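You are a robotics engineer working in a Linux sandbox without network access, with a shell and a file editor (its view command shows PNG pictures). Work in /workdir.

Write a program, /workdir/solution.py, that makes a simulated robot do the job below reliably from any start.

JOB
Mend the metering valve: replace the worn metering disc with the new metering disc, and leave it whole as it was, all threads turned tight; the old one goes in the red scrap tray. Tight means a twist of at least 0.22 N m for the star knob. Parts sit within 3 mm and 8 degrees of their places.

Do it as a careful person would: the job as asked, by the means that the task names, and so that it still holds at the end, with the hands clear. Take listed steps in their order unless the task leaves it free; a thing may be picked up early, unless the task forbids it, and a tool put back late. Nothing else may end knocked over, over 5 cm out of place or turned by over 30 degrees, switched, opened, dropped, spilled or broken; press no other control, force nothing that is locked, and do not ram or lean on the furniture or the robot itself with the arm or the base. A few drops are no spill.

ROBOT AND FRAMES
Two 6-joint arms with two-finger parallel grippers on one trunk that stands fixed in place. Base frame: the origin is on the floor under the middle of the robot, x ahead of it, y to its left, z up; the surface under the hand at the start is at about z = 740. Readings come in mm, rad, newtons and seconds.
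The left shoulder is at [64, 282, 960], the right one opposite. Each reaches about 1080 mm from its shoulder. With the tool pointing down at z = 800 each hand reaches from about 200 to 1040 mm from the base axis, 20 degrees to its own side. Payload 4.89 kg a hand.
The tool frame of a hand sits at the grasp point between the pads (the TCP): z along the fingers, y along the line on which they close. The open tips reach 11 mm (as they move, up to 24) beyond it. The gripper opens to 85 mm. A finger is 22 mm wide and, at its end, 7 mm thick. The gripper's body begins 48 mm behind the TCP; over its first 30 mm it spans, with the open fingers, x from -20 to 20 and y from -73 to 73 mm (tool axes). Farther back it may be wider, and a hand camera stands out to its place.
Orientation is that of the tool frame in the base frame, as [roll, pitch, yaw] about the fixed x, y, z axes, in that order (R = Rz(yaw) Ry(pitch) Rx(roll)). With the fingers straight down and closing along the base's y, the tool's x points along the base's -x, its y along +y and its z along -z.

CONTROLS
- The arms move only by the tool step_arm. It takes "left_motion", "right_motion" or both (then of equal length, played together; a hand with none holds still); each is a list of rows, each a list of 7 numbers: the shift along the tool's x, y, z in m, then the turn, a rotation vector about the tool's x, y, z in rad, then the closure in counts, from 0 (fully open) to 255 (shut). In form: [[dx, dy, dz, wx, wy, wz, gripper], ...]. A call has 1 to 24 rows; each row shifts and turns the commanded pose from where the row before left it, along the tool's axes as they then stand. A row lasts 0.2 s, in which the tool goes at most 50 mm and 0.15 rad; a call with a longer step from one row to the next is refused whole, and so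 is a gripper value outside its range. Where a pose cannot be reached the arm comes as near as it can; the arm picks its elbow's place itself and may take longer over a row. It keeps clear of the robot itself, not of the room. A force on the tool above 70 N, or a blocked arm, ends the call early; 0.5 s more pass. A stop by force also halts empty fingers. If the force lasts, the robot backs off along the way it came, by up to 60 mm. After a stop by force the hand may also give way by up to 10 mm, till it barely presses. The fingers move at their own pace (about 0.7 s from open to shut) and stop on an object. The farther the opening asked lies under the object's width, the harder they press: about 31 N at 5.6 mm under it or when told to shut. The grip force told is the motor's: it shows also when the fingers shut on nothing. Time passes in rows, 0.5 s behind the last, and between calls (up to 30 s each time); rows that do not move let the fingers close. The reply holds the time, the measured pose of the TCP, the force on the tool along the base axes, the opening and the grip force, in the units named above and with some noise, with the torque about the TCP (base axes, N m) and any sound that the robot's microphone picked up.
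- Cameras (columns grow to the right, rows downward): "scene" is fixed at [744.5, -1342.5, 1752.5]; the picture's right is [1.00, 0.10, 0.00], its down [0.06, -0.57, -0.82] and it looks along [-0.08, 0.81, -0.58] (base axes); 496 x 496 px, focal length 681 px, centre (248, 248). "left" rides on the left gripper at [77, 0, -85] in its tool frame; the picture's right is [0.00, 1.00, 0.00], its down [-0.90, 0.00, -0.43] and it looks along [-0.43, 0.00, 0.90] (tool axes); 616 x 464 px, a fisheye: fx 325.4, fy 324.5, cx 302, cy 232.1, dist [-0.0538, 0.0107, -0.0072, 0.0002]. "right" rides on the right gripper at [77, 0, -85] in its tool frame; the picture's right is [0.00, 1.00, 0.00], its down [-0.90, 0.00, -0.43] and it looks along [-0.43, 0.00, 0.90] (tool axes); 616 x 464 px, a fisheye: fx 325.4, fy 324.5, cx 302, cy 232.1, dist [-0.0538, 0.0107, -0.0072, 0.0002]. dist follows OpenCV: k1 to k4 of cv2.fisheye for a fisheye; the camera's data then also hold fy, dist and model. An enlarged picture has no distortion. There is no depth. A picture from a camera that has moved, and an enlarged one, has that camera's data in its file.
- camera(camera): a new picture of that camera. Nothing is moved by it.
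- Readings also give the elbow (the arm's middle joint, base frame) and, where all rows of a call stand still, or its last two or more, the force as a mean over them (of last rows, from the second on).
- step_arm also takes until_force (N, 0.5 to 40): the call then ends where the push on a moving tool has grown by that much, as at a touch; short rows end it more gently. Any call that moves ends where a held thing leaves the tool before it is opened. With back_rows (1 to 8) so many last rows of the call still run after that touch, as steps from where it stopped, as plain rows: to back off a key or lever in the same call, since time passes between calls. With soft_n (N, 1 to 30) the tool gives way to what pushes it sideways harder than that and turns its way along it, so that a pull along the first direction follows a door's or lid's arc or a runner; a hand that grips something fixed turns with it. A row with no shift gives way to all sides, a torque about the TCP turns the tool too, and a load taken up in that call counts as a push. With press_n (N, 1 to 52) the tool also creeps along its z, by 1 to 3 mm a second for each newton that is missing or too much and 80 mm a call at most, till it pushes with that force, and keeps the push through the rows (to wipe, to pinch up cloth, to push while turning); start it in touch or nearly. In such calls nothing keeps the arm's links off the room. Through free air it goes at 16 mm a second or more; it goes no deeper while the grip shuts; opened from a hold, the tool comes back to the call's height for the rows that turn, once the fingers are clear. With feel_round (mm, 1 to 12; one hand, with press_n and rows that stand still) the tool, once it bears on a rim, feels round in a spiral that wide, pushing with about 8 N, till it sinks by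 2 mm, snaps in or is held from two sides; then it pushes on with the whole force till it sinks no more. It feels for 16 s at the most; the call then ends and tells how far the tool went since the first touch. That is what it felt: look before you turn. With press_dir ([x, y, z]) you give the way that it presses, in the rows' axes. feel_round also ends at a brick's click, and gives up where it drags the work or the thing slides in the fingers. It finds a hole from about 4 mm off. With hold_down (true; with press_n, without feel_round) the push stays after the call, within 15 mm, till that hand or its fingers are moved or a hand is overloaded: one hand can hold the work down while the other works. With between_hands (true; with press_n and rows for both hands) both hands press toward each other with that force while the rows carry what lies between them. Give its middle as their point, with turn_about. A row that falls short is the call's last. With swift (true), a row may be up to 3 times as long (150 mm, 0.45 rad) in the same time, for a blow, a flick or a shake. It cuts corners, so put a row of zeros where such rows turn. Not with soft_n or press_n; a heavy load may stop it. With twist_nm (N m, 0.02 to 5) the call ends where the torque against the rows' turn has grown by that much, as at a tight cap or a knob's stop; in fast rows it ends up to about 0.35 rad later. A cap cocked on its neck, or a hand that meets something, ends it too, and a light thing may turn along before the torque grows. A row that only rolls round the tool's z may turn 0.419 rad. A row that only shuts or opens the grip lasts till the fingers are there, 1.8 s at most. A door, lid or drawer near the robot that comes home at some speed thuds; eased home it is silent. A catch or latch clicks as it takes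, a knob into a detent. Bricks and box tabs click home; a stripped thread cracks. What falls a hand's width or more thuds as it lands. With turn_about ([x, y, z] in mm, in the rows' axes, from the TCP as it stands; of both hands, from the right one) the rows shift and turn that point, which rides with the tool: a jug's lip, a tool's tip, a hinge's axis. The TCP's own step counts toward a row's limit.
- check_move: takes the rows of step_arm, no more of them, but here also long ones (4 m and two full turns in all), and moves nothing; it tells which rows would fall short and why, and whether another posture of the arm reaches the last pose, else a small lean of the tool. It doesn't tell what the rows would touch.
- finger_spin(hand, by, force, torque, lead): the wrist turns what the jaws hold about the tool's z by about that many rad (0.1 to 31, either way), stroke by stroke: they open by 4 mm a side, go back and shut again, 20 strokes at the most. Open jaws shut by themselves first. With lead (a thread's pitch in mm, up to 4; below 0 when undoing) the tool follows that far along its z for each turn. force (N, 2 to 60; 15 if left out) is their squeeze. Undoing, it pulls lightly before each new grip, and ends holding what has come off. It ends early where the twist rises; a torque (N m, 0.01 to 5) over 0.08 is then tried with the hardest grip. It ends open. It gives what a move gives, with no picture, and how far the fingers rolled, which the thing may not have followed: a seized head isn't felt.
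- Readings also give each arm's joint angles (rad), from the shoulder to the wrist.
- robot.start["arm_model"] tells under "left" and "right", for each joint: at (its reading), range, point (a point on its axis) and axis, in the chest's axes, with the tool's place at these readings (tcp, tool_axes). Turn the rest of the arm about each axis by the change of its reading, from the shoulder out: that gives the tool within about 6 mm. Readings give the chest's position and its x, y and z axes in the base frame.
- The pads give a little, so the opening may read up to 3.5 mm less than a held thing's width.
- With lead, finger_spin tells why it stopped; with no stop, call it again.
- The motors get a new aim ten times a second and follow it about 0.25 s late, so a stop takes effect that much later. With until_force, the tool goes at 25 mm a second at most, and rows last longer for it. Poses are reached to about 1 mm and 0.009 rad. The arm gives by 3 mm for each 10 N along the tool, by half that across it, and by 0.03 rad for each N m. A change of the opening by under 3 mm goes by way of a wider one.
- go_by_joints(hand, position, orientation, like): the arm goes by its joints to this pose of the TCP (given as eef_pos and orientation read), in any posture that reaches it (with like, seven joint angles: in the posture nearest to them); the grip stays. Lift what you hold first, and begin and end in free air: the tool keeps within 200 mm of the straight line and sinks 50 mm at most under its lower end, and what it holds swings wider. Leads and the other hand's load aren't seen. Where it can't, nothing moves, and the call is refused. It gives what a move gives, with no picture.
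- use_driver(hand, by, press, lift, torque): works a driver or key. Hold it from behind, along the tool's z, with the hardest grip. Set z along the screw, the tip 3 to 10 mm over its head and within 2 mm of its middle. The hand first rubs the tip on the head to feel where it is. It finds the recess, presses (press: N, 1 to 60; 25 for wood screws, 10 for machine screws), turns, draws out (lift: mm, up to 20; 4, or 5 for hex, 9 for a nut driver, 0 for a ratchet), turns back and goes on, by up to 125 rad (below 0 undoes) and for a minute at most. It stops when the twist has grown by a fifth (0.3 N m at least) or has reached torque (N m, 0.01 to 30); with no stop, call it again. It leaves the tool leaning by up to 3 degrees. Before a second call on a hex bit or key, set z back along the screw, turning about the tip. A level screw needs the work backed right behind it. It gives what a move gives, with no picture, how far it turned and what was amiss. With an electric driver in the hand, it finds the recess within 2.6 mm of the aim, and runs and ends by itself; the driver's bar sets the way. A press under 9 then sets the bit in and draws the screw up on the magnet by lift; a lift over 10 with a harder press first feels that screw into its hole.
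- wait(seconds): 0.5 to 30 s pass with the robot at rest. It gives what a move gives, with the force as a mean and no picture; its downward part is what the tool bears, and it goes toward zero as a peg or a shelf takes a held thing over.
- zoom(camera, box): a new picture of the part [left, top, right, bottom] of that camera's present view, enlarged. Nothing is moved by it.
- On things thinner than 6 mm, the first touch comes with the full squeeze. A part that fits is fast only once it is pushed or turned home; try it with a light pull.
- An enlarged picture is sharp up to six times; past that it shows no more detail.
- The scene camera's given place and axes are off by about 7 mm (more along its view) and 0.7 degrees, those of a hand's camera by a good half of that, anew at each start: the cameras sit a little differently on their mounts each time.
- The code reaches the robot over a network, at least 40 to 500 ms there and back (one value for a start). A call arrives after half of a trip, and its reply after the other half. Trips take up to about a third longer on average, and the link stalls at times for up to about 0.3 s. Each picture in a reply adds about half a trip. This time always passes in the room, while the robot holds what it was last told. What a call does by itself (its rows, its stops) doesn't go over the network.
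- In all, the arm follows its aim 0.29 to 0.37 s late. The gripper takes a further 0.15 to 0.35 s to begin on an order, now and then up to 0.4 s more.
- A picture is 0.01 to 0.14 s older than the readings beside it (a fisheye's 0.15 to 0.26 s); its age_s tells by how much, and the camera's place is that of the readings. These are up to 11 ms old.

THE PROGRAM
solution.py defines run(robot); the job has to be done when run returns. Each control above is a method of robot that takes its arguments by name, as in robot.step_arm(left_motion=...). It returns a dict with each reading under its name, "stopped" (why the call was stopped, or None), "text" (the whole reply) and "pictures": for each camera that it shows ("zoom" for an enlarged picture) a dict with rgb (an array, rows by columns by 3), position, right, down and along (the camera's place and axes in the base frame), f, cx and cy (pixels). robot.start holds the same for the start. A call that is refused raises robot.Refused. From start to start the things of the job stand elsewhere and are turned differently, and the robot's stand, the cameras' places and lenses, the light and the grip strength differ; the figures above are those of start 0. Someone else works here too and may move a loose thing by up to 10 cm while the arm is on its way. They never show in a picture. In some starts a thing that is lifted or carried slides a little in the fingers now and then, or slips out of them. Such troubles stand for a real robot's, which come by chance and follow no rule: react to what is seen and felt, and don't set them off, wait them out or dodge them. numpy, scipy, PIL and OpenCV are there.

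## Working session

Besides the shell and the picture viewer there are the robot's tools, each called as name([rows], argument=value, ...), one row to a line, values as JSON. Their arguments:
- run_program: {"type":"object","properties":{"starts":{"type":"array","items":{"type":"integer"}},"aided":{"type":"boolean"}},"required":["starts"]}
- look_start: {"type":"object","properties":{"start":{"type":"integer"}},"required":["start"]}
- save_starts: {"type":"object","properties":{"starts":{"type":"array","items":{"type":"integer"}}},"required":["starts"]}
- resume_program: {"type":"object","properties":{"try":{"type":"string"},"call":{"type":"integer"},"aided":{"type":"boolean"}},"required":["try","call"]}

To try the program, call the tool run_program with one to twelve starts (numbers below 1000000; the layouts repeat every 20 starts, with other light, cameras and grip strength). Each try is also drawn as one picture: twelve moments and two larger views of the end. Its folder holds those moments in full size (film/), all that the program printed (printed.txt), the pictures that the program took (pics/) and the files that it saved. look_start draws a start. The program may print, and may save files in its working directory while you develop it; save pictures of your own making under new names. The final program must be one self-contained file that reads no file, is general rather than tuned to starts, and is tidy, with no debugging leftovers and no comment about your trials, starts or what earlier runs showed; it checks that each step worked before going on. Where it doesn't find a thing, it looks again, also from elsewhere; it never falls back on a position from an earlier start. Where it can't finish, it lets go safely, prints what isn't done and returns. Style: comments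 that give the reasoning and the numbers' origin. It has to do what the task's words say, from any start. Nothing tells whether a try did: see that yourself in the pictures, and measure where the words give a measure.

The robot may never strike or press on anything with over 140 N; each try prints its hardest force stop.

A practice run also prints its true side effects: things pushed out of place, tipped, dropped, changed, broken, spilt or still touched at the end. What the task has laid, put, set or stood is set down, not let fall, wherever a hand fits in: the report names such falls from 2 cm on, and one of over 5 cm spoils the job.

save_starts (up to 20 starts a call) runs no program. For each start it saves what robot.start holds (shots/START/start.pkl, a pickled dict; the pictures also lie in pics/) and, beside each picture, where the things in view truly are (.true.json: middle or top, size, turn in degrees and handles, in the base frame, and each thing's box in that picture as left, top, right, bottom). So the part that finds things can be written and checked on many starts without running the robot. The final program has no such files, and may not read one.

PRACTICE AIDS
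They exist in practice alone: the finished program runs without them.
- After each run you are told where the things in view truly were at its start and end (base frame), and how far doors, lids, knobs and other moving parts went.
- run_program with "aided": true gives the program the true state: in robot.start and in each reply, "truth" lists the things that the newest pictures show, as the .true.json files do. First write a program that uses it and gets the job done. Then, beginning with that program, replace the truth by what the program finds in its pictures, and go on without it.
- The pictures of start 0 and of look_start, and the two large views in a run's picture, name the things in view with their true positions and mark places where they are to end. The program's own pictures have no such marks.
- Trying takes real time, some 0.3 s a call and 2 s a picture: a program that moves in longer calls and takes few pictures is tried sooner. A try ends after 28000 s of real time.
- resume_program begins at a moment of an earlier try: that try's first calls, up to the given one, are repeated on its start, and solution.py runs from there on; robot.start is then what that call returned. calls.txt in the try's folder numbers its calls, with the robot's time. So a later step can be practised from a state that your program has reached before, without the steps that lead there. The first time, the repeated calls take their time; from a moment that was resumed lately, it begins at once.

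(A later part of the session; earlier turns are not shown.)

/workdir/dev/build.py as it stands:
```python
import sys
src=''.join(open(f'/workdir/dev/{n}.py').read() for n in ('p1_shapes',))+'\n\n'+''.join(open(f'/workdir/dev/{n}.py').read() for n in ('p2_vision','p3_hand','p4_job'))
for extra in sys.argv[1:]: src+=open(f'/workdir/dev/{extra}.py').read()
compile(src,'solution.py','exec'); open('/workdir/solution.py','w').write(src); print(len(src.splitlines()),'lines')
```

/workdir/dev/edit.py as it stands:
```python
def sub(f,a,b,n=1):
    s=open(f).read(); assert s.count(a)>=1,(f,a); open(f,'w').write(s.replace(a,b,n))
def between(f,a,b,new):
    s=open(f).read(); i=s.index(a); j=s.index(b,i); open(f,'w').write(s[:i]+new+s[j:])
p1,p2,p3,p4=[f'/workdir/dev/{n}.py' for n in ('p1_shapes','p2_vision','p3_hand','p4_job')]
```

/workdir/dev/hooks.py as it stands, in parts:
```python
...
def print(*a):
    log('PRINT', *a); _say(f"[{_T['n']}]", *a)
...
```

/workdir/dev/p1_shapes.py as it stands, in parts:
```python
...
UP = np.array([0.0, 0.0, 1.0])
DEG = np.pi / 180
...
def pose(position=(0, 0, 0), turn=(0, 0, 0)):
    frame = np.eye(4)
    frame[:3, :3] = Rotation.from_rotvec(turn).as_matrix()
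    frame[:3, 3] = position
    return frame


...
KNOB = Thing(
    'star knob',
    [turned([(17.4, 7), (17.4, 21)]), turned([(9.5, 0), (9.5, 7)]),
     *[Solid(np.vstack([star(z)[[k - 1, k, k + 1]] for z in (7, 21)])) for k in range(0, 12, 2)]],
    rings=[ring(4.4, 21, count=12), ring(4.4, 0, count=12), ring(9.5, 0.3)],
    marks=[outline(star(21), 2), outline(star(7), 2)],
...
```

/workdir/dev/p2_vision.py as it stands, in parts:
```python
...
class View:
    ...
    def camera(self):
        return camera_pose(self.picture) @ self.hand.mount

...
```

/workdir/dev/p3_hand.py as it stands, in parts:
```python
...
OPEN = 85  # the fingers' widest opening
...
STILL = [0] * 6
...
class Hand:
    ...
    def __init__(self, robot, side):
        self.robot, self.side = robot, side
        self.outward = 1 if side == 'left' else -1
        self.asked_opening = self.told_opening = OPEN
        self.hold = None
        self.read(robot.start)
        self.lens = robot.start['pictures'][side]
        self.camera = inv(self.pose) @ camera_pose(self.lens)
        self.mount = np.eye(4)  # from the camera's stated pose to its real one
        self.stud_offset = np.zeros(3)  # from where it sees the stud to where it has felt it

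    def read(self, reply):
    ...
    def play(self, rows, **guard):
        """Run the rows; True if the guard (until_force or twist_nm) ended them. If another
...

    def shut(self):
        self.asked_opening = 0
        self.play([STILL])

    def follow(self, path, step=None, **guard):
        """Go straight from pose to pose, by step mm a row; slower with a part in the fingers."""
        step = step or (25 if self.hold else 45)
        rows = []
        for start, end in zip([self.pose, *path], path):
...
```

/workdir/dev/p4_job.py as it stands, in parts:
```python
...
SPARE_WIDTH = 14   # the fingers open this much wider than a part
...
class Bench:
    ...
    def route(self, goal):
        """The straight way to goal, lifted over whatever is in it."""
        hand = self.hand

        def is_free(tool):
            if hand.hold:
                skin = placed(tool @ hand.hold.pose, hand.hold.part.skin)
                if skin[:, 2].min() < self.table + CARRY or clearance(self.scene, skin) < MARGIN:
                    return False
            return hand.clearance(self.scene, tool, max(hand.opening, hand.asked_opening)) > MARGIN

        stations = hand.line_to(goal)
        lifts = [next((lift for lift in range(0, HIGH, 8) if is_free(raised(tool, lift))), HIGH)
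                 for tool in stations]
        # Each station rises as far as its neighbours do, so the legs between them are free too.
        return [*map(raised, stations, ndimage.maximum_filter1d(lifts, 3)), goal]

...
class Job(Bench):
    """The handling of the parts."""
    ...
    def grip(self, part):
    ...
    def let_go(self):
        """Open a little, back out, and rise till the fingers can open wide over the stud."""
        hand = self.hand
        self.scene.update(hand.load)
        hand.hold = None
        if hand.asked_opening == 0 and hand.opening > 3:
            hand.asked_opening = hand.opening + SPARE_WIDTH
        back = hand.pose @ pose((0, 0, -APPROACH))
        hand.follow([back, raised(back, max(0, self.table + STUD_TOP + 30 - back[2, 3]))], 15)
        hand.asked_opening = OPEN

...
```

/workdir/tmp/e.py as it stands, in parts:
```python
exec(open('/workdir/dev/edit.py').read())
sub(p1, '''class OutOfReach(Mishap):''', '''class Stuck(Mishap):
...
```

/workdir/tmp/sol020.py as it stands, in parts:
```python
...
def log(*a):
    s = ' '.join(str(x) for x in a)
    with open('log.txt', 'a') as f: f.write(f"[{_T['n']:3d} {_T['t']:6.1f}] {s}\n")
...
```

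run_program(starts=[91,92,93,94,95,96,97,98,99,100,101,102])

```text
start 91: the program ran to its end; ended at 644 s after 314 calls; force stops 0; side effects: none; picture: runs/031_start91/film.png
truly, at the start (base frame, mm): new metering disc middle [585.0, 250.0, 756.0], turned 130.0 degrees; valve cover middle [606.0, 83.0, 804.0], turned -45.0 degrees; star knob middle [601.0, 78.0, 827.0], turned -45.0 degrees; scrap top [749.0, 1.0, 744.0], turned -16.0 degrees; valve leaflet middle [771.0, 299.0, 873.0], turned -51.0 degrees; door lever middle [573.0, 801.0, 1021.0], turned to -0.0 degrees (shut 0.0, open 40.0); red scrap tray middle [749.0, 1.0, 751.0], turned -16.0 degrees
truly, at the end (base frame, mm): new metering disc middle [601.0, 78.0, 792.0], turned 136.0 degrees; valve cover middle [606.0, 83.0, 804.0], turned -45.0 degrees; star knob middle [601.0, 78.0, 827.0], turned 20.0 degrees; worn metering disc middle [751.0, 2.0, 760.0], turned -45.0 degrees; scrap top [749.0, 1.0, 744.0], turned -16.0 degrees; door lever middle [573.0, 801.0, 1021.0], turned to -0.0 degrees (shut 0.0, open 40.0)
truly, parts that move: door lever turns from 0 (shut) to 40 (open) degrees: -0 at the start, -0 to -0 on the way, -0 at the end
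The valve cover slipped out of the fingers; trying again.
The valve cover slipped out of the fingers; trying again.
The new disc is in, the valve is closed and the worn disc is in the scrap tray.

start 92: the program ran to its end; ended at 564 s after 275 calls; force stops 0; side effects: none; picture: runs/031_start92/film.png
truly, at the start (base frame, mm): new metering disc middle [494.0, 83.0, 756.0], turned -30.0 degrees; valve cover middle [642.0, 118.0, 804.0], turned -45.0 degrees; star knob middle [636.0, 113.0, 827.0], turned -45.0 degrees; scrap top [824.0, 10.0, 744.0], turned -82.0 degrees; valve leaflet middle [701.0, 329.0, 873.0], turned -42.0 degrees; red scrap tray middle [824.0, 10.0, 751.0], turned -82.0 degrees
truly, at the end (base frame, mm): new metering disc middle [636.0, 113.0, 792.0], turned -44.0 degrees; valve cover middle [642.0, 119.0, 804.0], turned -44.0 degrees; star knob middle [636.0, 113.0, 827.0], turned 22.0 degrees; worn metering disc middle [824.0, 11.0, 760.0], turned -45.0 degrees; scrap top [824.0, 10.0, 744.0], turned -82.0 degrees; door lever middle [609.0, 837.0, 1021.0], turned to -0.0 degrees (shut 0.0, open 40.0)
truly, parts that move: door lever turns from 0 (shut) to 40 (open) degrees: -0 at the start, -0 to -0 on the way, -0 at the end; brown mailer left inner wall turns from 90 (shut) to 0 (open) degrees: 0 at the start, 0 to 0 on the way, 0 at the end; brown mailer left wall top turns from 90 (shut) to 0 (open) degrees: 0 at the start, 0 to 0 on the way, 0 at the end
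The new disc is in, the valve is closed and the worn disc is in the scrap tray.

start 93: the program ran to its end; ended at 650 s after 308 calls; force stops 0; side effects: none; picture: runs/031_start93/film.png
truly, at the start (base frame, mm): new metering disc middle [450.0, 170.0, 756.0], turned -132.0 degrees; valve cover middle [606.0, 83.0, 804.0], turned -45.0 degrees; star knob middle [601.0, 78.0, 827.0], turned -45.0 degrees; scrap top [750.0, -58.0, 744.0], turned -73.0 degrees; valve leaflet middle [753.0, 260.0, 873.0], turned -52.0 degrees; red scrap tray middle [750.0, -58.0, 751.0], turned -73.0 degrees
truly, at the end (base frame, mm): new metering disc middle [601.0, 77.0, 792.0], turned -137.0 degrees; valve cover middle [606.0, 83.0, 804.0], turned -45.0 degrees; star knob middle [601.0, 78.0, 827.0], turned -42.0 degrees; worn metering disc middle [751.0, -58.0, 760.0], turned -45.0 degrees; scrap top [750.0, -58.0, 744.0], turned -73.0 degrees; door lever middle [573.0, 801.0, 1021.0], turned to -0.0 degrees (shut 0.0, open 40.0)
truly, parts that move: door lever turns from 0 (shut) to 40 (open) degrees: -0 at the start, -0 to -0 on the way, -0 at the end; brown mailer left inner wall turns from 90 (shut) to 0 (open) degrees: 0 at the start, 0 to 0 on the way, 0 at the end; brown mailer left wall top turns from 90 (shut) to 0 (open) degrees: 0 at the start, 0 to 0 on the way, 0 at the end
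The new metering disc slipped out of the fingers; trying again.
The star knob is no longer where it was; trying again.
The new disc is in, the valve is closed and the worn disc is in the scrap tray.

start 94: the program ran to its end; ended at 614 s after 285 calls; force stops 0; side effects: none; picture: runs/031_start94/film.png
truly, at the start (base frame, mm): new metering disc middle [395.0, 186.0, 756.0], turned -56.0 degrees; valve cover middle [438.0, -20.0, 804.0], turned -90.0 degrees; star knob middle [430.0, -20.0, 827.0], turned -90.0 degrees; scrap top [348.0, -210.0, 744.0], turned -123.0 degrees; valve leaflet middle [631.0, -60.0, 873.0], turned -92.0 degrees; address label middle [481.0, -510.0, 815.0], turned -90.0 degrees; label feeder middle [526.0, -510.0, 777.0], turned -90.0 degrees; red scrap tray middle [348.0, -210.0, 751.0], turned -123.0 degrees
truly, at the end (base frame, mm): new metering disc middle [430.0, -20.0, 792.0], turned -44.0 degrees; valve cover middle [437.0, -20.0, 804.0], turned -90.0 degrees; star knob middle [430.0, -20.0, 827.0], turned -25.0 degrees; worn metering disc middle [349.0, -212.0, 760.0], turned -90.0 degrees; scrap top [348.0, -210.0, 744.0], turned -123.0 degrees; address label middle [481.0, -510.0, 815.0], turned -90.0 degrees; label feeder middle [526.0, -510.0, 777.0], turned -90.0 degrees; brown mailer left inner wall middle [340.0, -611.0, 741.0], turned to 0.0 degrees (shut 90.0, open 0.0); brown mailer left wall top middle [340.0, -645.0, 741.0], turned to 0.0 degrees (shut 90.0, open 0.0); brown mailer left outer wall middle [340.0, -680.0, 741.0], turned to -0.0 degrees (shut 90.0, open 0.0); brown mailer left back ear middle [427.0, -690.0, 741.0], turned to 0.0 degrees (shut 90.0, open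 0.0); brown mailer left lid wing middle [515.0, -700.0, 741.0], turned to 0.0 degrees (shut 90.0, open 0.0); brown mailer left front ear middle [253.0, -690.0, 741.0], turned to -0.0 degrees (shut 90.0, open 0.0); brown mailer back wall middle [428.0, -800.0, 741.0], turned to -0.0 degrees (shut 90.0, open 0.0); brown mailer middle [340.0, -800.0, 741.0], turned -90.0 degrees; brown mailer lid middle [514.0, -800.0, 741.0], turned to -0.0 degrees (shut 90.0, open 0.0)
truly, parts that move: brown mailer left inner wall turns from 90 (shut) to 0 (open) degrees: 0 at the start, 0 to 0 on the way, 0 at the end; brown mailer left wall top turns from 90 (shut) to 0 (open) degrees: 0 at the start, 0 to 0 on the way, 0 at the end; brown mailer left outer wall turns from 90 (shut) to 0 (open) degrees: -0 at the start, -0 to -0 on the way, -0 at the end; brown mailer left back ear turns from 90 (shut) to 0 (open) degrees: 0 at the start, 0 to 0 on the way, 0 at the end; brown mailer left lid wing turns from 90 (shut) to 0 (open) degrees: 0 at the start, 0 to 0 on the way, 0 at the end; brown mailer back wall turns from 90 (shut) to 0 (open) degrees: -0 at the start, -0 to -0 on the way, -0 at the end; brown mailer lid turns from 90 (shut) to 0 (open) degrees: -0 at the start, -0 to -0 on the way, -0 at the end; brown mailer left front ear turns from 90 (shut) to 0 (open) degrees: -0 at the start, -0 to -0 on the way, -0 at the end
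The new metering disc is no longer where it was; trying again.
The new disc is in, the valve is closed and the worn disc is in the scrap tray.

start 95: the program ran to its end; ended at 684 s after 287 calls; force stops 0; side effects: none; picture: runs/031_start95/film.png
truly, at the start (base frame, mm): new metering disc middle [444.0, 210.0, 756.0], turned 41.0 degrees; valve cover middle [438.0, -20.0, 804.0], turned -90.0 degrees; star knob middle [430.0, -20.0, 827.0], turned -90.0 degrees; scrap top [394.0, -203.0, 744.0], turned -66.0 degrees; valve leaflet middle [624.0, -4.0, 873.0], turned -88.0 degrees; address label middle [481.0, -510.0, 815.0], turned -90.0 degrees; label feeder middle [526.0, -510.0, 777.0], turned -90.0 degrees; red scrap tray middle [394.0, -203.0, 751.0], turned -66.0 degrees
truly, at the end (base frame, mm): new metering disc middle [430.0, -20.0, 792.0], turned 48.0 degrees; valve cover middle [437.0, -20.0, 804.0], turned -90.0 degrees; star knob middle [430.0, -20.0, 827.0], turned -23.0 degrees; worn metering disc middle [396.0, -205.0, 760.0], turned -85.0 degrees; scrap top [394.0, -203.0, 744.0], turned -66.0 degrees; address label middle [481.0, -510.0, 815.0], turned -90.0 degrees; label feeder middle [526.0, -510.0, 777.0], turned -90.0 degrees; brown mailer left inner wall middle [340.0, -611.0, 741.0], turned to 0.0 degrees (shut 90.0, open 0.0); brown mailer left wall top middle [340.0, -645.0, 741.0], turned to 0.0 degrees (shut 90.0, open 0.0); brown mailer left back ear middle [427.0, -690.0, 741.0], turned to 0.0 degrees (shut 90.0, open 0.0); brown mailer left outer wall middle [340.0, -680.0, 741.0], turned to -0.0 degrees (shut 90.0, open 0.0); brown mailer left lid wing middle [515.0, -700.0, 741.0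], turned to 0.0 degrees (shut 90.0, open 0.0); brown mailer left front ear middle [254.0, -690.0, 741.0], turned to -0.0 degrees (shut 90.0, open 0.0); brown mailer back wall middle [428.0, -800.0, 741.0], turned to -0.0 degrees (shut 90.0, open 0.0); brown mailer middle [340.0, -800.0, 741.0], turned -90.0 degrees; brown mailer lid middle [515.0, -800.0, 741.0], turned to -0.0 degrees (shut 90.0, open 0.0)
truly, parts that move: brown mailer left inner wall turns from 90 (shut) to 0 (open) degrees: 0 at the start, 0 to 0 on the way, 0 at the end; brown mailer left lid wing turns from 90 (shut) to 0 (open) degrees: 0 at the start, 0 to 0 on the way, 0 at the end; brown mailer left wall top turns from 90 (shut) to 0 (open) degrees: 0 at the start, 0 to 0 on the way, 0 at the end; brown mailer left back ear turns from 90 (shut) to 0 (open) degrees: 0 at the start, 0 to 0 on the way, 0 at the end; brown mailer left outer wall turns from 90 (shut) to 0 (open) degrees: -0 at the start, -0 to -0 on the way, -0 at the end; brown mailer left front ear turns from 90 (shut) to 0 (open) degrees: -0 at the start, -0 to -0 on the way, -0 at the end; brown mailer back wall turns from 90 (shut) to 0 (open) degrees: -0 at the start, -0 to -0 on the way, -0 at the end; brown mailer lid turns from 90 (shut) to 0 (open) degrees: -0 at the start, -0 to -0 on the way, -0 at the end
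The valve cover slipped out of the fingers; trying again.
The new disc is in, the valve is closed and the worn disc is in the scrap tray.

start 96: the program ran to its end; ended at 574 s after 288 calls; force stops 0; side effects: none; picture: runs/031_start96/film.png
truly, at the start (base frame, mm): new metering disc middle [310.0, 180.0, 756.0], turned -62.0 degrees; valve cover middle [438.0, -20.0, 804.0], turned -90.0 degrees; star knob middle [430.0, -20.0, 827.0], turned -90.0 degrees; scrap top [369.0, -221.0, 744.0], turned -93.0 degrees; address label middle [481.0, -510.0, 815.0], turned -90.0 degrees; red scrap tray middle [369.0, -221.0, 751.0], turned -93.0 degrees; valve leaflet middle [737.0, 30.0, 873.0], turned -85.0 degrees; label feeder middle [526.0, -510.0, 777.0], turned -90.0 degrees; door lever middle [922.0, 511.0, 1021.0], turned to -0.0 degrees (shut 0.0, open 40.0)
truly, at the end (base frame, mm): new metering disc middle [430.0, -20.0, 792.0], turned -46.0 degrees; valve cover middle [438.0, -20.0, 804.0], turned -90.0 degrees; star knob middle [430.0, -20.0, 827.0], turned 35.0 degrees; worn metering disc middle [367.0, -222.0, 760.0], turned -90.0 degrees; scrap top [369.0, -221.0, 744.0], turned -93.0 degrees; address label middle [481.0, -510.0, 815.0], turned -90.0 degrees; label feeder middle [526.0, -510.0, 777.0], turned -90.0 degrees; brown mailer left inner wall middle [340.0, -611.0, 741.0], turned to 0.0 degrees (shut 90.0, open 0.0); brown mailer left wall top middle [340.0, -645.0, 741.0], turned to 0.0 degrees (shut 90.0, open 0.0); brown mailer left outer wall middle [340.0, -680.0, 741.0], turned to -0.0 degrees (shut 90.0, open 0.0); brown mailer left back ear middle [427.0, -690.0, 741.0], turned to 0.0 degrees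 (shut 90.0, open 0.0); brown mailer left lid wing middle [515.0, -700.0, 741.0], turned to 0.0 degrees (shut 90.0, open 0.0); brown mailer left front ear middle [253.0, -690.0, 741.0], turned to -0.0 degrees (shut 90.0, open 0.0); brown mailer back wall middle [428.0, -800.0, 741.0], turned to -0.0 degrees (shut 90.0, open 0.0); brown mailer middle [340.0, -800.0, 741.0], turned -90.0 degrees; brown mailer lid middle [514.0, -800.0, 741.0], turned to -0.0 degrees (shut 90.0, open 0.0)
truly, parts that move: door lever turns from 0 (shut) to 40 (open) degrees: -0 at the start, -0 to -0 on the way, -0 at the end; brown mailer left inner wall turns from 90 (shut) to 0 (open) degrees: 0 at the start, 0 to 0 on the way, 0 at the end; brown mailer left wall top turns from 90 (shut) to 0 (open) degrees: 0 at the start, 0 to 0 on the way, 0 at the end; brown mailer left outer wall turns from 90 (shut) to 0 (open) degrees: -0 at the start, -0 to -0 on the way, -0 at the end; brown mailer left back ear turns from 90 (shut) to 0 (open) degrees: 0 at the start, 0 to 0 on the way, 0 at the end; brown mailer left lid wing turns from 90 (shut) to 0 (open) degrees: 0 at the start, 0 to 0 on the way, 0 at the end; brown mailer back wall turns from 90 (shut) to 0 (open) degrees: -0 at the start, -0 to -0 on the way, -0 at the end; brown mailer lid turns from 90 (shut) to 0 (open) degrees: -0 at the start, -0 to -0 on the way, -0 at the end
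The new metering disc is no longer where it was; trying again.
The new disc is in, the valve is closed and the worn disc is in the scrap tray.

start 97: the program ran to its end; ended at 566 s after 279 calls; force stops 0; side effects: none; picture: runs/031_start97/film.png
truly, at the start (base frame, mm): new metering disc middle [468.0, 162.0, 756.0], turned 13.0 degrees; valve cover middle [438.0, -20.0, 804.0], turned -90.0 degrees; star knob middle [430.0, -20.0, 827.0], turned -90.0 degrees; scrap top [461.0, -192.0, 744.0], turned -75.0 degrees; valve leaflet middle [669.0, -20.0, 873.0], turned -89.0 degrees; red scrap tray middle [461.0, -192.0, 751.0], turned -75.0 degrees; address label middle [481.0, -510.0, 815.0], turned -90.0 degrees; label feeder middle [526.0, -510.0, 777.0], turned -90.0 degrees; door lever middle [922.0, 511.0, 1021.0], turned to -0.0 degrees (shut 0.0, open 40.0)
truly, at the end (base frame, mm): new metering disc middle [430.0, -20.0, 792.0], turned -1.0 degrees; valve cover middle [437.0, -20.0, 804.0], turned -90.0 degrees; star knob middle [430.0, -20.0, 827.0], turned 32.0 degrees; worn metering disc middle [460.0, -192.0, 760.0], turned -90.0 degrees; scrap top [461.0, -192.0, 744.0], turned -75.0 degrees; address label middle [481.0, -510.0, 815.0], turned -90.0 degrees; label feeder middle [526.0, -510.0, 777.0], turned -90.0 degrees; brown mailer left inner wall middle [340.0, -611.0, 741.0], turned to 0.0 degrees (shut 90.0, open 0.0); brown mailer left wall top middle [340.0, -645.0, 741.0], turned to 0.0 degrees (shut 90.0, open 0.0); brown mailer left outer wall middle [340.0, -680.0, 741.0], turned to -0.0 degrees (shut 90.0, open 0.0); brown mailer left back ear middle [427.0, -690.0, 741.0], turned to 0.0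 degrees (shut 90.0, open 0.0); brown mailer left lid wing middle [515.0, -700.0, 741.0], turned to 0.0 degrees (shut 90.0, open 0.0); brown mailer left front ear middle [253.0, -690.0, 741.0], turned to -0.0 degrees (shut 90.0, open 0.0); brown mailer back wall middle [428.0, -800.0, 741.0], turned to -0.0 degrees (shut 90.0, open 0.0); brown mailer middle [340.0, -800.0, 741.0], turned -90.0 degrees; brown mailer lid middle [514.0, -800.0, 741.0], turned to -0.0 degrees (shut 90.0, open 0.0)
truly, parts that move: door lever turns from 0 (shut) to 40 (open) degrees: -0 at the start, -0 to -0 on the way, -0 at the end; brown mailer left inner wall turns from 90 (shut) to 0 (open) degrees: 0 at the start, 0 to 0 on the way, 0 at the end; brown mailer left wall top turns from 90 (shut) to 0 (open) degrees: 0 at the start, 0 to 0 on the way, 0 at the end; brown mailer left outer wall turns from 90 (shut) to 0 (open) degrees: -0 at the start, -0 to -0 on the way, -0 at the end; brown mailer left back ear turns from 90 (shut) to 0 (open) degrees: 0 at the start, 0 to 0 on the way, 0 at the end; brown mailer left lid wing turns from 90 (shut) to 0 (open) degrees: 0 at the start, 0 to 0 on the way, 0 at the end; brown mailer left front ear turns from 90 (shut) to 0 (open) degrees: -0 at the start, -0 to -0 on the way, -0 at the end; brown mailer back wall turns from 90 (shut) to 0 (open) degrees: -0 at the start, -0 to -0 on the way, -0 at the end
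The valve cover slipped out of the fingers; trying again.
The arm was stopped: stopped in row 3 (right hand): the held thing left the tool; the commanded pose is now the measured one; trying again.
The new disc is in, the valve is closed and the worn disc is in the scrap tray.

start 98: the program ran to its end; ended at 666 s after 305 calls; force stops 0; side effects: none; picture: runs/031_start98/film.png
truly, at the start (base frame, mm): new metering disc middle [464.0, 217.0, 756.0], turned 21.0 degrees; valve cover middle [438.0, -20.0, 804.0], turned -90.0 degrees; star knob middle [430.0, -20.0, 827.0], turned -90.0 degrees; scrap top [424.0, -221.0, 744.0], turned -86.0 degrees; valve leaflet middle [729.0, -20.0, 873.0], turned -100.0 degrees; address label middle [481.0, -510.0, 815.0], turned -90.0 degrees; label feeder middle [526.0, -510.0, 777.0], turned -90.0 degrees; red scrap tray middle [424.0, -221.0, 751.0], turned -86.0 degrees; door lever middle [922.0, 512.0, 1021.0], turned to -0.0 degrees (shut 0.0, open 40.0)
truly, at the end (base frame, mm): new metering disc middle [430.0, -20.0, 792.0], turned -1.0 degrees; valve cover middle [437.0, -20.0, 804.0], turned -90.0 degrees; star knob middle [430.0, -20.0, 827.0], turned 38.0 degrees; worn metering disc middle [424.0, -222.0, 760.0], turned -90.0 degrees; scrap top [424.0, -221.0, 744.0], turned -86.0 degrees; address label middle [481.0, -510.0, 815.0], turned -90.0 degrees; label feeder middle [526.0, -510.0, 777.0], turned -90.0 degrees; brown mailer left inner wall middle [340.0, -611.0, 741.0], turned to 0.0 degrees (shut 90.0, open 0.0); brown mailer left wall top middle [340.0, -645.0, 741.0], turned to 0.0 degrees (shut 90.0, open 0.0); brown mailer left back ear middle [427.0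, -690.0, 741.0], turned to 0.0 degrees (shut 90.0, open 0.0); brown mailer left outer wall middle [340.0, -680.0, 741.0], turned to -0.0 degrees (shut 90.0, open 0.0); brown mailer left lid wing middle [515.0, -700.0, 741.0], turned to 0.0 degrees (shut 90.0, open 0.0); brown mailer left front ear middle [254.0, -690.0, 741.0], turned to -0.0 degrees (shut 90.0, open 0.0); brown mailer back wall middle [428.0, -800.0, 741.0], turned to -0.0 degrees (shut 90.0, open 0.0); brown mailer middle [340.0, -800.0, 741.0], turned -90.0 degrees; brown mailer lid middle [515.0, -800.0, 741.0], turned to -0.0 degrees (shut 90.0, open 0.0)
truly, parts that move: door lever turns from 0 (shut) to 40 (open) degrees: -0 at the start, -0 to -0 on the way, -0 at the end; brown mailer left inner wall turns from 90 (shut) to 0 (open) degrees: 0 at the start, 0 to 0 on the way, 0 at the end; brown mailer left wall top turns from 90 (shut) to 0 (open) degrees: 0 at the start, 0 to 0 on the way, 0 at the end; brown mailer left back ear turns from 90 (shut) to 0 (open) degrees: 0 at the start, 0 to 0 on the way, 0 at the end; brown mailer left outer wall turns from 90 (shut) to 0 (open) degrees: -0 at the start, -0 to -0 on the way, -0 at the end; brown mailer left lid wing turns from 90 (shut) to 0 (open) degrees: 0 at the start, 0 to 0 on the way, 0 at the end; brown mailer back wall turns from 90 (shut) to 0 (open) degrees: -0 at the start, -0 to -0 on the way, -0 at the end; brown mailer lid turns from 90 (shut) to 0 (open) degrees: -0 at the start, -0 to -0 on the way, -0 at the end
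The valve cover is no longer where it was; trying again.
The valve cover slipped out of the fingers; trying again.
The new disc is in, the valve is closed and the worn disc is in the scrap tray.

start 99: the program ran to its end; ended at 600 s after 279 calls; force stops 0; side effects: none; picture: runs/031_start99/film.png
truly, at the start (base frame, mm): new metering disc middle [426.0, 194.0, 756.0], turned -117.0 degrees; valve cover middle [606.0, 12.0, 804.0], turned -45.0 degrees; star knob middle [601.0, 7.0, 827.0], turned -45.0 degrees; scrap top [743.0, -101.0, 744.0], turned -52.0 degrees; valve leaflet middle [777.0, 176.0, 873.0], turned -48.0 degrees; red scrap tray middle [743.0, -101.0, 751.0], turned -52.0 degrees; address label middle [983.0, -304.0, 815.0], turned -45.0 degrees
truly, at the end (base frame, mm): new metering disc middle [601.0, 7.0, 792.0], turned -136.0 degrees; valve cover middle [606.0, 12.0, 804.0], turned -45.0 degrees; star knob middle [601.0, 7.0, 827.0], turned -43.0 degrees; worn metering disc middle [743.0, -99.0, 760.0], turned -45.0 degrees; scrap top [743.0, -101.0, 744.0], turned -52.0 degrees; door lever middle [573.0, 731.0, 1021.0], turned to -0.0 degrees (shut 0.0, open 40.0); door middle [369.0, 935.0, 999.0], turned to 0.0 degrees (shut 0.0, open 100.0)
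truly, parts that move: door lever turns from 0 (shut) to 40 (open) degrees: -0 at the start, -0 to -0 on the way, -0 at the end; door turns from 0 (shut) to 100 (open) degrees: 0 at the start, 0 to 0 on the way, 0 at the end; brown mailer left inner wall turns from 90 (shut) to 0 (open) degrees: 0 at the start, 0 to 0 on the way, 0 at the end
The new disc is in, the valve is closed and the worn disc is in the scrap tray.

start 100: the program ran to its end; ended at 674 s after 311 calls; force stops 0; side effects: none; picture: runs/031_start100/film.png
truly, at the start (base frame, mm): new metering disc middle [628.0, 136.0, 756.0], turned -163.0 degrees; valve cover middle [606.0, 12.0, 804.0], turned -45.0 degrees; star knob middle [601.0, 7.0, 827.0], turned -45.0 degrees; scrap top [727.0, -131.0, 744.0], turned -64.0 degrees; valve leaflet middle [835.0, 194.0, 873.0], turned -51.0 degrees; red scrap tray middle [727.0, -131.0, 751.0], turned -64.0 degrees; address label middle [983.0, -304.0, 815.0], turned -45.0 degrees
truly, at the end (base frame, mm): new metering disc middle [601.0, 7.0, 792.0], turned 178.0 degrees; valve cover middle [606.0, 13.0, 804.0], turned -45.0 degrees; star knob middle [601.0, 7.0, 827.0], turned -43.0 degrees; worn metering disc middle [726.0, -132.0, 760.0], turned -45.0 degrees; scrap top [727.0, -131.0, 744.0], turned -64.0 degrees; door middle [369.0, 935.0, 999.0], turned to 0.0 degrees (shut 0.0, open 100.0)
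truly, parts that move: door turns from 0 (shut) to 100 (open) degrees: 0 at the start, 0 to 0 on the way, 0 at the end; door lever turns from 0 (shut) to 40 (open) degrees: -0 at the start, -0 to -0 on the way, -0 at the end; brown mailer left inner wall turns from 90 (shut) to 0 (open) degrees: 0 at the start, 0 to 0 on the way, 0 at the end; brown mailer left wall top turns from 90 (shut) to 0 (open) degrees: 0 at the start, 0 to 0 on the way, 0 at the end
The valve cover slipped out of the fingers; trying again.
The valve cover is no longer where it was; trying again.
The new disc is in, the valve is closed and the worn disc is in the scrap tray.

start 101: the program ran to its end; ended at 644 s after 289 calls; force stops 0; side effects: none; picture: runs/031_start101/film.png
truly, at the start (base frame, mm): new metering disc middle [524.0, 140.0, 756.0], turned 166.0 degrees; valve cover middle [606.0, 12.0, 804.0], turned -45.0 degrees; star knob middle [601.0, 7.0, 827.0], turned -45.0 degrees; scrap top [766.0, -94.0, 744.0], turned -70.0 degrees; valve leaflet middle [781.0, 183.0, 873.0], turned -46.0 degrees; red scrap tray middle [766.0, -94.0, 751.0], turned -70.0 degrees; address label middle [983.0, -304.0, 815.0], turned -45.0 degrees
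truly, at the end (base frame, mm): new metering disc middle [601.0, 7.0, 792.0], turned 179.0 degrees; valve cover middle [606.0, 12.0, 804.0], turned -45.0 degrees; star knob middle [601.0, 7.0, 827.0], turned -37.0 degrees; worn metering disc middle [768.0, -94.0, 760.0], turned -45.0 degrees; scrap top [766.0, -94.0, 744.0], turned -70.0 degrees; door middle [369.0, 935.0, 999.0], turned to 0.0 degrees (shut 0.0, open 100.0)
truly, parts that move: door turns from 0 (shut) to 100 (open) degrees: 0 at the start, 0 to 0 on the way, 0 at the end; door lever turns from 0 (shut) to 40 (open) degrees: -0 at the start, -0 to -0 on the way, -0 at the end; brown mailer left inner wall turns from 90 (shut) to 0 (open) degrees: 0 at the start, 0 to 0 on the way, 0 at the end
The valve cover is no longer where it was; trying again.
The new disc is in, the valve is closed and the worn disc is in the scrap tray.

start 102: the program ran to its end; ended at 574 s after 287 calls; force stops 0; side effects: none; picture: runs/031_start102/film.png
truly, at the start (base frame, mm): new metering disc middle [475.0, 144.0, 756.0], turned 0.0 degrees; valve cover middle [606.0, 12.0, 804.0], turned -45.0 degrees; star knob middle [601.0, 7.0, 827.0], turned -45.0 degrees; scrap top [728.0, -130.0, 744.0], turned -61.0 degrees; red scrap tray middle [728.0, -130.0, 751.0], turned -61.0 degrees; valve leaflet middle [818.0, 147.0, 873.0], turned -53.0 degrees; address label middle [983.0, -304.0, 815.0], turned -45.0 degrees; label feeder middle [1015.0, -272.0, 777.0], turned -45.0 degrees; brown mailer left inner wall middle [955.0, -474.0, 741.0], turned to 0.0 degrees (shut 90.0, open 0.0); brown mailer left wall top middle [979.0, -499.0, 741.0], turned to 0.0 degrees (shut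 90.0, open 0.0)
truly, at the end (base frame, mm): new metering disc middle [601.0, 7.0, 792.0], turned -1.0 degrees; valve cover middle [606.0, 12.0, 804.0], turned -45.0 degrees; star knob middle [601.0, 7.0, 827.0], turned -40.0 degrees; worn metering disc middle [727.0, -130.0, 760.0], turned -45.0 degrees; scrap top [728.0, -130.0, 744.0], turned -61.0 degrees; door middle [369.0, 935.0, 999.0], turned to 0.0 degrees (shut 0.0, open 100.0)
truly, parts that move: brown mailer left inner wall turns from 90 (shut) to 0 (open) degrees: 0 at the start, 0 to 0 on the way, 0 at the end; brown mailer left wall top turns from 90 (shut) to 0 (open) degrees: 0 at the start, 0 to 0 on the way, 0 at the end; door turns from 0 (shut) to 100 (open) degrees: 0 at the start, 0 to 0 on the way, 0 at the end; door lever turns from 0 (shut) to 40 (open) degrees: -0 at the start, -0 to -0 on the way, -0 at the end
The valve cover is no longer where it was; trying again.
The new disc is in, the valve is closed and the worn disc is in the scrap tray.
```

```bash
cd /workdir && ls runs/031_start97; cat runs/031_start97/printed.txt; grep -n -i "left the tool" runs/031_start97/calls.txt | cut -c1-250; sed -n 1,3p runs/031_start97/calls.txt | cut -c1-250; sed -n 88,125p runs/031_start97/calls.txt | cut -c1-200
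```

```text
calls.txt
film
film.png
pics
printed.txt
solution.py
The valve cover slipped out of the fingers; trying again.
The arm was stopped: stopped in row 3 (right hand): the held thing left the tool; the commanded pose is now the measured one; trying again.
The new disc is in, the valve is closed and the worn disc is in the scrap tray.
1 0.1 s camera
2 0.4 s zoom
3 2.8 s zoom
88 186.4 s zoom
89 189.1 s check_move
90 192.3 s step_arm
91 192.4 s zoom
92 195.9 s step_arm
93 198.2 s step_arm
94 201.9 s step_arm
95 202.1 s check_move
96 205.7 s step_arm
97 209.3 s step_arm
98 210.4 s step_arm
99 212.8 s step_arm
100 212.9 s check_move
101 217.7 s step_arm
102 217.8 s camera
103 220.0 s zoom
104 221.0 s check_move
105 224.6 s step_arm
106 224.6 s zoom
107 225.0 s check_move
108 228.2 s step_arm
109 228.3 s zoom
110 230.1 s check_move
111 233.3 s step_arm
112 233.3 s zoom
113 233.7 s check_move
114 236.9 s step_arm
115 237.0 s zoom
116 238.2 s check_move
117 241.2 s step_arm
118 241.3 s zoom
119 241.7 s check_move
120 244.8 s step_arm
121 244.9 s zoom
122 246.0 s check_move
123 250.1 s step_arm
124 250.2 s zoom
125 253.5 s step_arm
```

View /workdir/runs/031_start97/film.png

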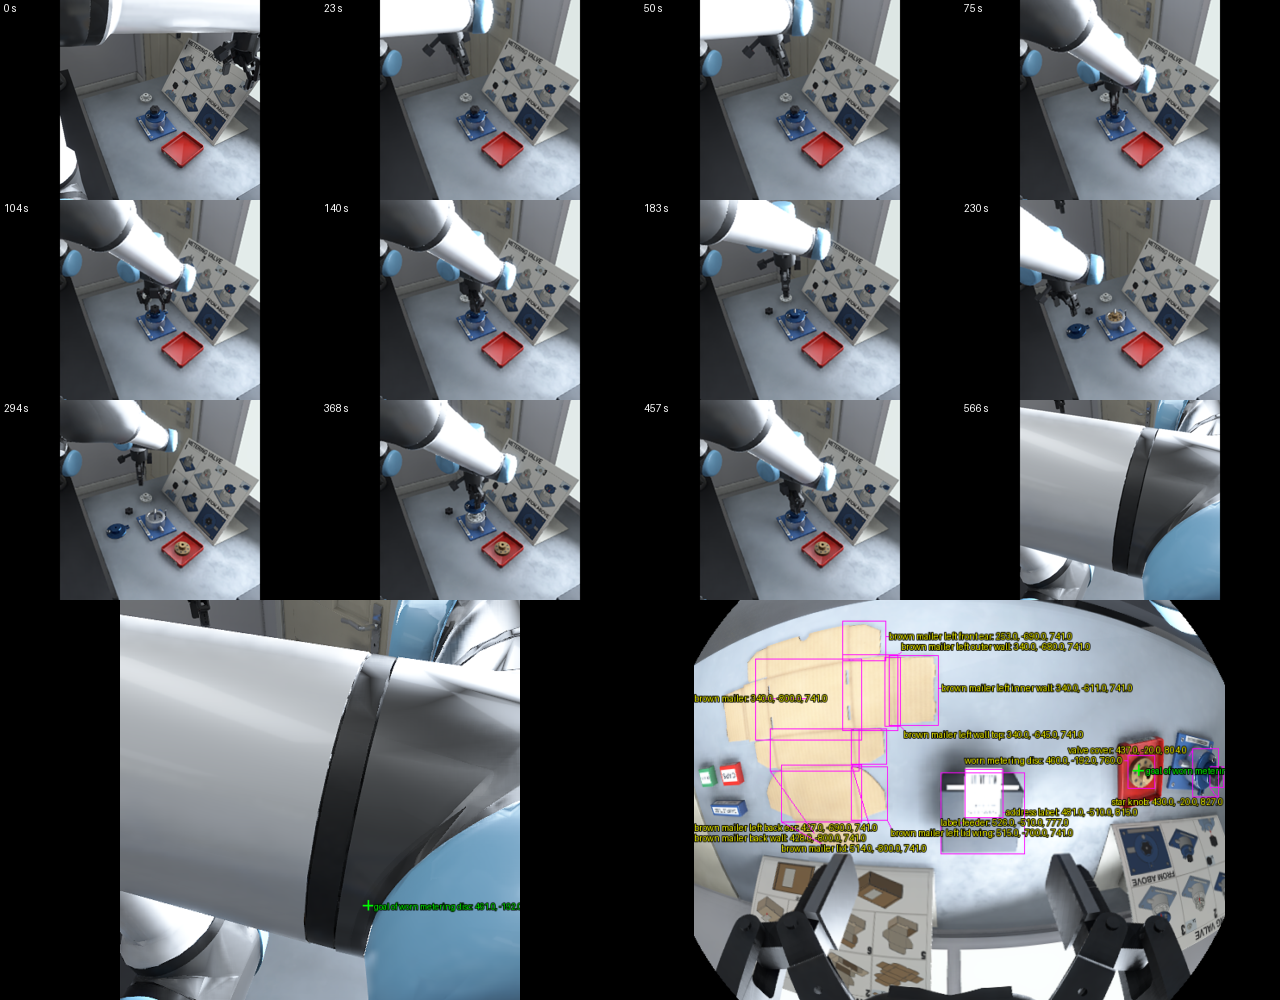

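```bash
cd /workdir && cat > solution.py <<'EOF'
def run(robot):
    print(robot.start['text'][:1500])
    robot.camera(camera='right')
EOF
```

```text
(no output)
```

resume_program(try="031_start97", call=97)

```text
start 97: the program ran to its end; ended at 209 s after 1 calls; force stops 0; side effects: mv cover is still touched; picture: runs/032_start97/film.png
truly, at the start (base frame, mm): new metering disc middle [468.0, 162.0, 756.0], turned 13.0 degrees; valve cover middle [438.0, -20.0, 804.0], turned -90.0 degrees; star knob middle [430.0, -20.0, 827.0], turned -90.0 degrees; scrap top [461.0, -192.0, 744.0], turned -75.0 degrees; valve leaflet middle [669.0, -20.0, 873.0], turned -89.0 degrees; red scrap tray middle [461.0, -192.0, 751.0], turned -75.0 degrees; address label middle [481.0, -510.0, 815.0], turned -90.0 degrees; label feeder middle [526.0, -510.0, 777.0], turned -90.0 degrees; door lever middle [922.0, 511.0, 1021.0], turned to -0.0 degrees (shut 0.0, open 40.0)
truly, at the end (base frame, mm): new metering disc middle [468.0, 162.0, 756.0], turned 13.0 degrees; valve cover middle [274.0, 22.0, 752.0], turned -90.0 degrees; star knob middle [356.0, 105.0, 750.0], turned 71.0 degrees; worn metering disc middle [430.0, -20.0, 792.0], turned -90.0 degrees; scrap top [461.0, -192.0, 744.0], turned -75.0 degrees; red scrap tray middle [461.0, -192.0, 751.0], turned -75.0 degrees; valve leaflet middle [669.0, -20.0, 873.0], turned -89.0 degrees
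truly, parts that move: door lever turns from 0 (shut) to 40 (open) degrees: -0 at the start, -0 to -0 on the way, -0 at the end
t: 209.3
left_eef_pos: [400.6, 547.3, 1092.7]
left_orientation: [3.141, 0.0, 3.142]
left_ft_force: [0.2, 0.1, -0.2]
left_wrist_torque: [-0.01, 0.01, -0.01]
left_grip_width: 85.1
left_gripper_force: 0.0
left_joint angles: [-0.735, -0.368, 0.0, 1.995, 1.627, 1.571, -0.735]
left_elbow: [-50.4, 311.7, 1355.9]
right_eef_pos: [265.4, 23.0, 788.8]
right_orientation: [3.141, 0.0, -3.142]
right_ft_force: [-0.5, 1.1, 2.1]
right_wrist_torque: [0.03, 0.01, 0.03]
right_grip_width: 0.2
right_gripper_force: 17.1
right_joint angles: [0.859, 0.367, 0.0, 2.187, 2.553, 1.571, 0.859]
right_elbow: [156.1, -300.4, 1354.8]
right joints allow a turn about the tool's z of: [2.094, -3.84]
chest position: [0.0, 0.1, 960.0]
chest axes: [[1.0, 0.0, 0.0], [0.0, 1.0, -0.0001], [0.0, 0.0001, 1.0]]
stopped in row 15 (right hand): the force on the tool changed by as much as was asked; the commanded pose now lies on the row's line, as far along as the tool got
```

resume_program(try="031_start97", call=98)

```text
start 97: the program ran to its end; ended at 214 s after 1 calls; force stops 0; side effects: mv cover is still touched; picture: runs/033_start97/film.png
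truly, at the start (base frame, mm): new metering disc middle [468.0, 162.0, 756.0], turned 13.0 degrees; valve cover middle [438.0, -20.0, 804.0], turned -90.0 degrees; star knob middle [430.0, -20.0, 827.0], turned -90.0 degrees; scrap top [461.0, -192.0, 744.0], turned -75.0 degrees; valve leaflet middle [669.0, -20.0, 873.0], turned -89.0 degrees; red scrap tray middle [461.0, -192.0, 751.0], turned -75.0 degrees; address label middle [481.0, -510.0, 815.0], turned -90.0 degrees; label feeder middle [526.0, -510.0, 777.0], turned -90.0 degrees; door lever middle [922.0, 511.0, 1021.0], turned to -0.0 degrees (shut 0.0, open 40.0)
truly, at the end (base frame, mm): new metering disc middle [468.0, 162.0, 756.0], turned 13.0 degrees; valve cover middle [273.0, 23.0, 829.0], turned -90.0 degrees; star knob middle [356.0, 105.0, 750.0], turned 71.0 degrees; worn metering disc middle [430.0, -20.0, 792.0], turned -90.0 degrees; scrap top [461.0, -192.0, 744.0], turned -75.0 degrees; red scrap tray middle [461.0, -192.0, 751.0], turned -75.0 degrees; valve leaflet middle [669.0, -20.0, 873.0], turned -89.0 degrees
truly, parts that move: door lever turns from 0 (shut) to 40 (open) degrees: -0 at the start, -0 to -0 on the way, -0 at the end
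t: 213.4
left_eef_pos: [400.6, 547.1, 1092.7]
left_orientation: [3.141, 0.0, 3.142]
left_ft_force: [0.2, 0.1, -0.2]
left_mean force: [-0.06, 0.11, -0.11]
left_wrist_torque: [0.01, -0.02, 0.0]
left_grip_width: 85.1
left_gripper_force: 0.0
left_joint angles: [-0.735, -0.368, 0.0, 1.995, 1.627, 1.571, -0.735]
left_elbow: [-47.8, 311.1, 1356.0]
right_eef_pos: [265.4, 23.3, 848.5]
right_orientation: [3.141, 0.0, -3.142]
right_ft_force: [0.5, 0.0, -0.7]
right_mean force: [0.15, -0.14, -1.07]
right_wrist_torque: [0.0, -0.03, -0.01]
right_grip_width: 44.0
right_gripper_force: 26.5
right_joint angles: [0.859, 0.234, 0.0, 2.143, 2.379, 1.571, 0.859]
right_elbow: [120.0, -340.3, 1371.4]
right joints allow a turn about the tool's z of: [2.094, -3.84]
chest position: [0.0, -0.0, 960.0]
chest axes: [[1.0, 0.0, 0.0], [0.0, 1.0, 0.0], [0.0, 0.0, 1.0]]
```

```bash
cd /workdir && python dev/build.py && cmp solution.py tmp/clean_031.py && ls runs | tail -3
```

```text
1558 lines
031_start99
032_start97
033_start97
```

```bash
cd /workdir && python - <<'EOF'
exec(open('dev/edit.py').read())
sub(p3,"""        self.asked_opening = self.told_opening = OPEN
""","""        self.asked_opening = self.told_opening = self.shut_from = OPEN
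""")
sub(p3,"""    def shut(self):
        self.asked_opening = 0
        self.play([STILL])
""","""    def shut(self):
        self.shut_from, self.asked_opening = self.asked_opening, 0
        self.play([STILL])

    def release(self):
        \"\"\"With their next move the fingers open as wide as they were before they shut.\"\"\"
        self.hold, self.asked_opening = None, self.asked_opening or self.shut_from
""")
sub(p4,"""        hand.hold = None
        if hand.asked_opening == 0 and hand.opening > 3:
            hand.asked_opening = hand.opening + SPARE_WIDTH
        back =""","""        hand.release()
        back =""")
sub(p4,"""        hand = self.hand
        hold, hand.hold = hand.hold, None
        hand.asked_opening = hold.grip.width + SPARE_WIDTH
""","""        hand, hold = self.hand, self.hand.hold
        hand.release()
""")
EOF
grep -n "SPARE_WIDTH" dev/p4_job.py
cat > dev/yaw.py <<'EOF'


# ---- knob set on askew (dev only) ----
_mh = Job.measure_hold
def _m(self):
    _mh(self); h = self.hand
    if h.hold.part is KNOB: h.hold = h.hold._replace(pose=h.hold.pose @ pose(turn=UP * 22 * DEG)); log('FORCED YAW')
Job.measure_hold = _m
EOF
python dev/build.py hooks yaw
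```

```text
8:SPARE_WIDTH = 14   # the fingers open this much wider than a part
93:                    hand.asked_opening = option.grip.width + SPARE_WIDTH
397:                   for at, extra in ((tool, SPARE_WIDTH), (tool, 6), (before, SPARE_WIDTH))):
465:                if hand.clearance(self.scene, tool, hand.opening + SPARE_WIDTH) > 0.5:
1655 lines
```

run_program(starts=[92,99,102], aided=true)

```text
start 92: the program ran to its end; ended at 559 s after 275 calls; force stops 0; side effects: none; picture: runs/034_start92/film.png
truly, at the start (base frame, mm): new metering disc middle [494.0, 83.0, 756.0], turned -30.0 degrees; valve cover middle [642.0, 118.0, 804.0], turned -45.0 degrees; star knob middle [636.0, 113.0, 827.0], turned -45.0 degrees; scrap top [824.0, 10.0, 744.0], turned -82.0 degrees; valve leaflet middle [701.0, 329.0, 873.0], turned -42.0 degrees; red scrap tray middle [824.0, 10.0, 751.0], turned -82.0 degrees
truly, at the end (base frame, mm): new metering disc middle [636.0, 113.0, 792.0], turned -44.0 degrees; valve cover middle [642.0, 118.0, 804.0], turned -45.0 degrees; star knob middle [636.0, 113.0, 827.0], turned -1.0 degrees; worn metering disc middle [824.0, 10.0, 760.0], turned -45.0 degrees; scrap top [824.0, 10.0, 744.0], turned -82.0 degrees; door lever middle [609.0, 837.0, 1021.0], turned to -0.0 degrees (shut 0.0, open 40.0)
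truly, parts that move: door lever turns from 0 (shut) to 40 (open) degrees: -0 at the start, -0 to -0 on the way, -0 at the end; brown mailer left inner wall turns from 90 (shut) to 0 (open) degrees: 0 at the start, 0 to 0 on the way, 0 at the end; brown mailer left wall top turns from 90 (shut) to 0 (open) degrees: 0 at the start, 0 to 0 on the way, 0 at the end
[273] The new disc is in, the valve is closed and the worn disc is in the scrap tray.
calls 275 sim 559s real 707s

start 99: the program ran to its end; ended at 604 s after 280 calls; force stops 0; side effects: none; picture: runs/034_start99/film.png
truly, at the start (base frame, mm): new metering disc middle [426.0, 194.0, 756.0], turned -117.0 degrees; valve cover middle [606.0, 12.0, 804.0], turned -45.0 degrees; star knob middle [601.0, 7.0, 827.0], turned -45.0 degrees; scrap top [743.0, -101.0, 744.0], turned -52.0 degrees; valve leaflet middle [777.0, 176.0, 873.0], turned -48.0 degrees; red scrap tray middle [743.0, -101.0, 751.0], turned -52.0 degrees; address label middle [983.0, -304.0, 815.0], turned -45.0 degrees
truly, at the end (base frame, mm): new metering disc middle [601.0, 7.0, 792.0], turned -134.0 degrees; valve cover middle [606.0, 12.0, 804.0], turned -45.0 degrees; star knob middle [601.0, 7.0, 827.0], turned -61.0 degrees; worn metering disc middle [742.0, -101.0, 760.0], turned -45.0 degrees; scrap top [743.0, -101.0, 744.0], turned -52.0 degrees; door lever middle [573.0, 731.0, 1021.0], turned to -0.0 degrees (shut 0.0, open 40.0); door middle [369.0, 935.0, 999.0], turned to 0.0 degrees (shut 0.0, open 100.0)
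truly, parts that move: door lever turns from 0 (shut) to 40 (open) degrees: -0 at the start, -0 to -0 on the way, -0 at the end; door turns from 0 (shut) to 100 (open) degrees: 0 at the start, 0 to 0 on the way, 0 at the end; brown mailer left inner wall turns from 90 (shut) to 0 (open) degrees: 0 at the start, 0 to 0 on the way, 0 at the end
[278] The new disc is in, the valve is closed and the worn disc is in the scrap tray.
calls 280 sim 604s real 728s

start 102: the program ran to its end; ended at 589 s after 288 calls; force stops 0; side effects: none; picture: runs/034_start102/film.png
truly, at the start (base frame, mm): new metering disc middle [475.0, 144.0, 756.0], turned 0.0 degrees; valve cover middle [606.0, 12.0, 804.0], turned -45.0 degrees; star knob middle [601.0, 7.0, 827.0], turned -45.0 degrees; scrap top [728.0, -130.0, 744.0], turned -61.0 degrees; red scrap tray middle [728.0, -130.0, 751.0], turned -61.0 degrees; valve leaflet middle [818.0, 147.0, 873.0], turned -53.0 degrees; address label middle [983.0, -304.0, 815.0], turned -45.0 degrees; label feeder middle [1015.0, -272.0, 777.0], turned -45.0 degrees; brown mailer left inner wall middle [955.0, -474.0, 741.0], turned to 0.0 degrees (shut 90.0, open 0.0); brown mailer left wall top middle [979.0, -499.0, 741.0], turned to 0.0 degrees (shut 90.0, open 0.0)
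truly, at the end (base frame, mm): new metering disc middle [601.0, 7.0, 792.0], turned 1.0 degrees; valve cover middle [606.0, 12.0, 804.0], turned -44.0 degrees; star knob middle [601.0, 7.0, 827.0], turned -5.0 degrees; worn metering disc middle [727.0, -131.0, 760.0], turned -45.0 degrees; scrap top [728.0, -130.0, 744.0], turned -61.0 degrees; door middle [369.0, 935.0, 999.0], turned to 0.0 degrees (shut 0.0, open 100.0)
truly, parts that move: brown mailer left inner wall turns from 90 (shut) to 0 (open) degrees: 0 at the start, 0 to 0 on the way, 0 at the end; brown mailer left wall top turns from 90 (shut) to 0 (open) degrees: 0 at the start, 0 to 0 on the way, 0 at the end; door turns from 0 (shut) to 100 (open) degrees: 0 at the start, 0 to 0 on the way, 0 at the end; door lever turns from 0 (shut) to 40 (open) degrees: -0 at the start, -0 to -0 on the way, -0 at the end
[148] The new metering disc is no longer where it was; trying again.
[286] The new disc is in, the valve is closed and the worn disc is in the scrap tray.
calls 288 sim 589s real 729s
```

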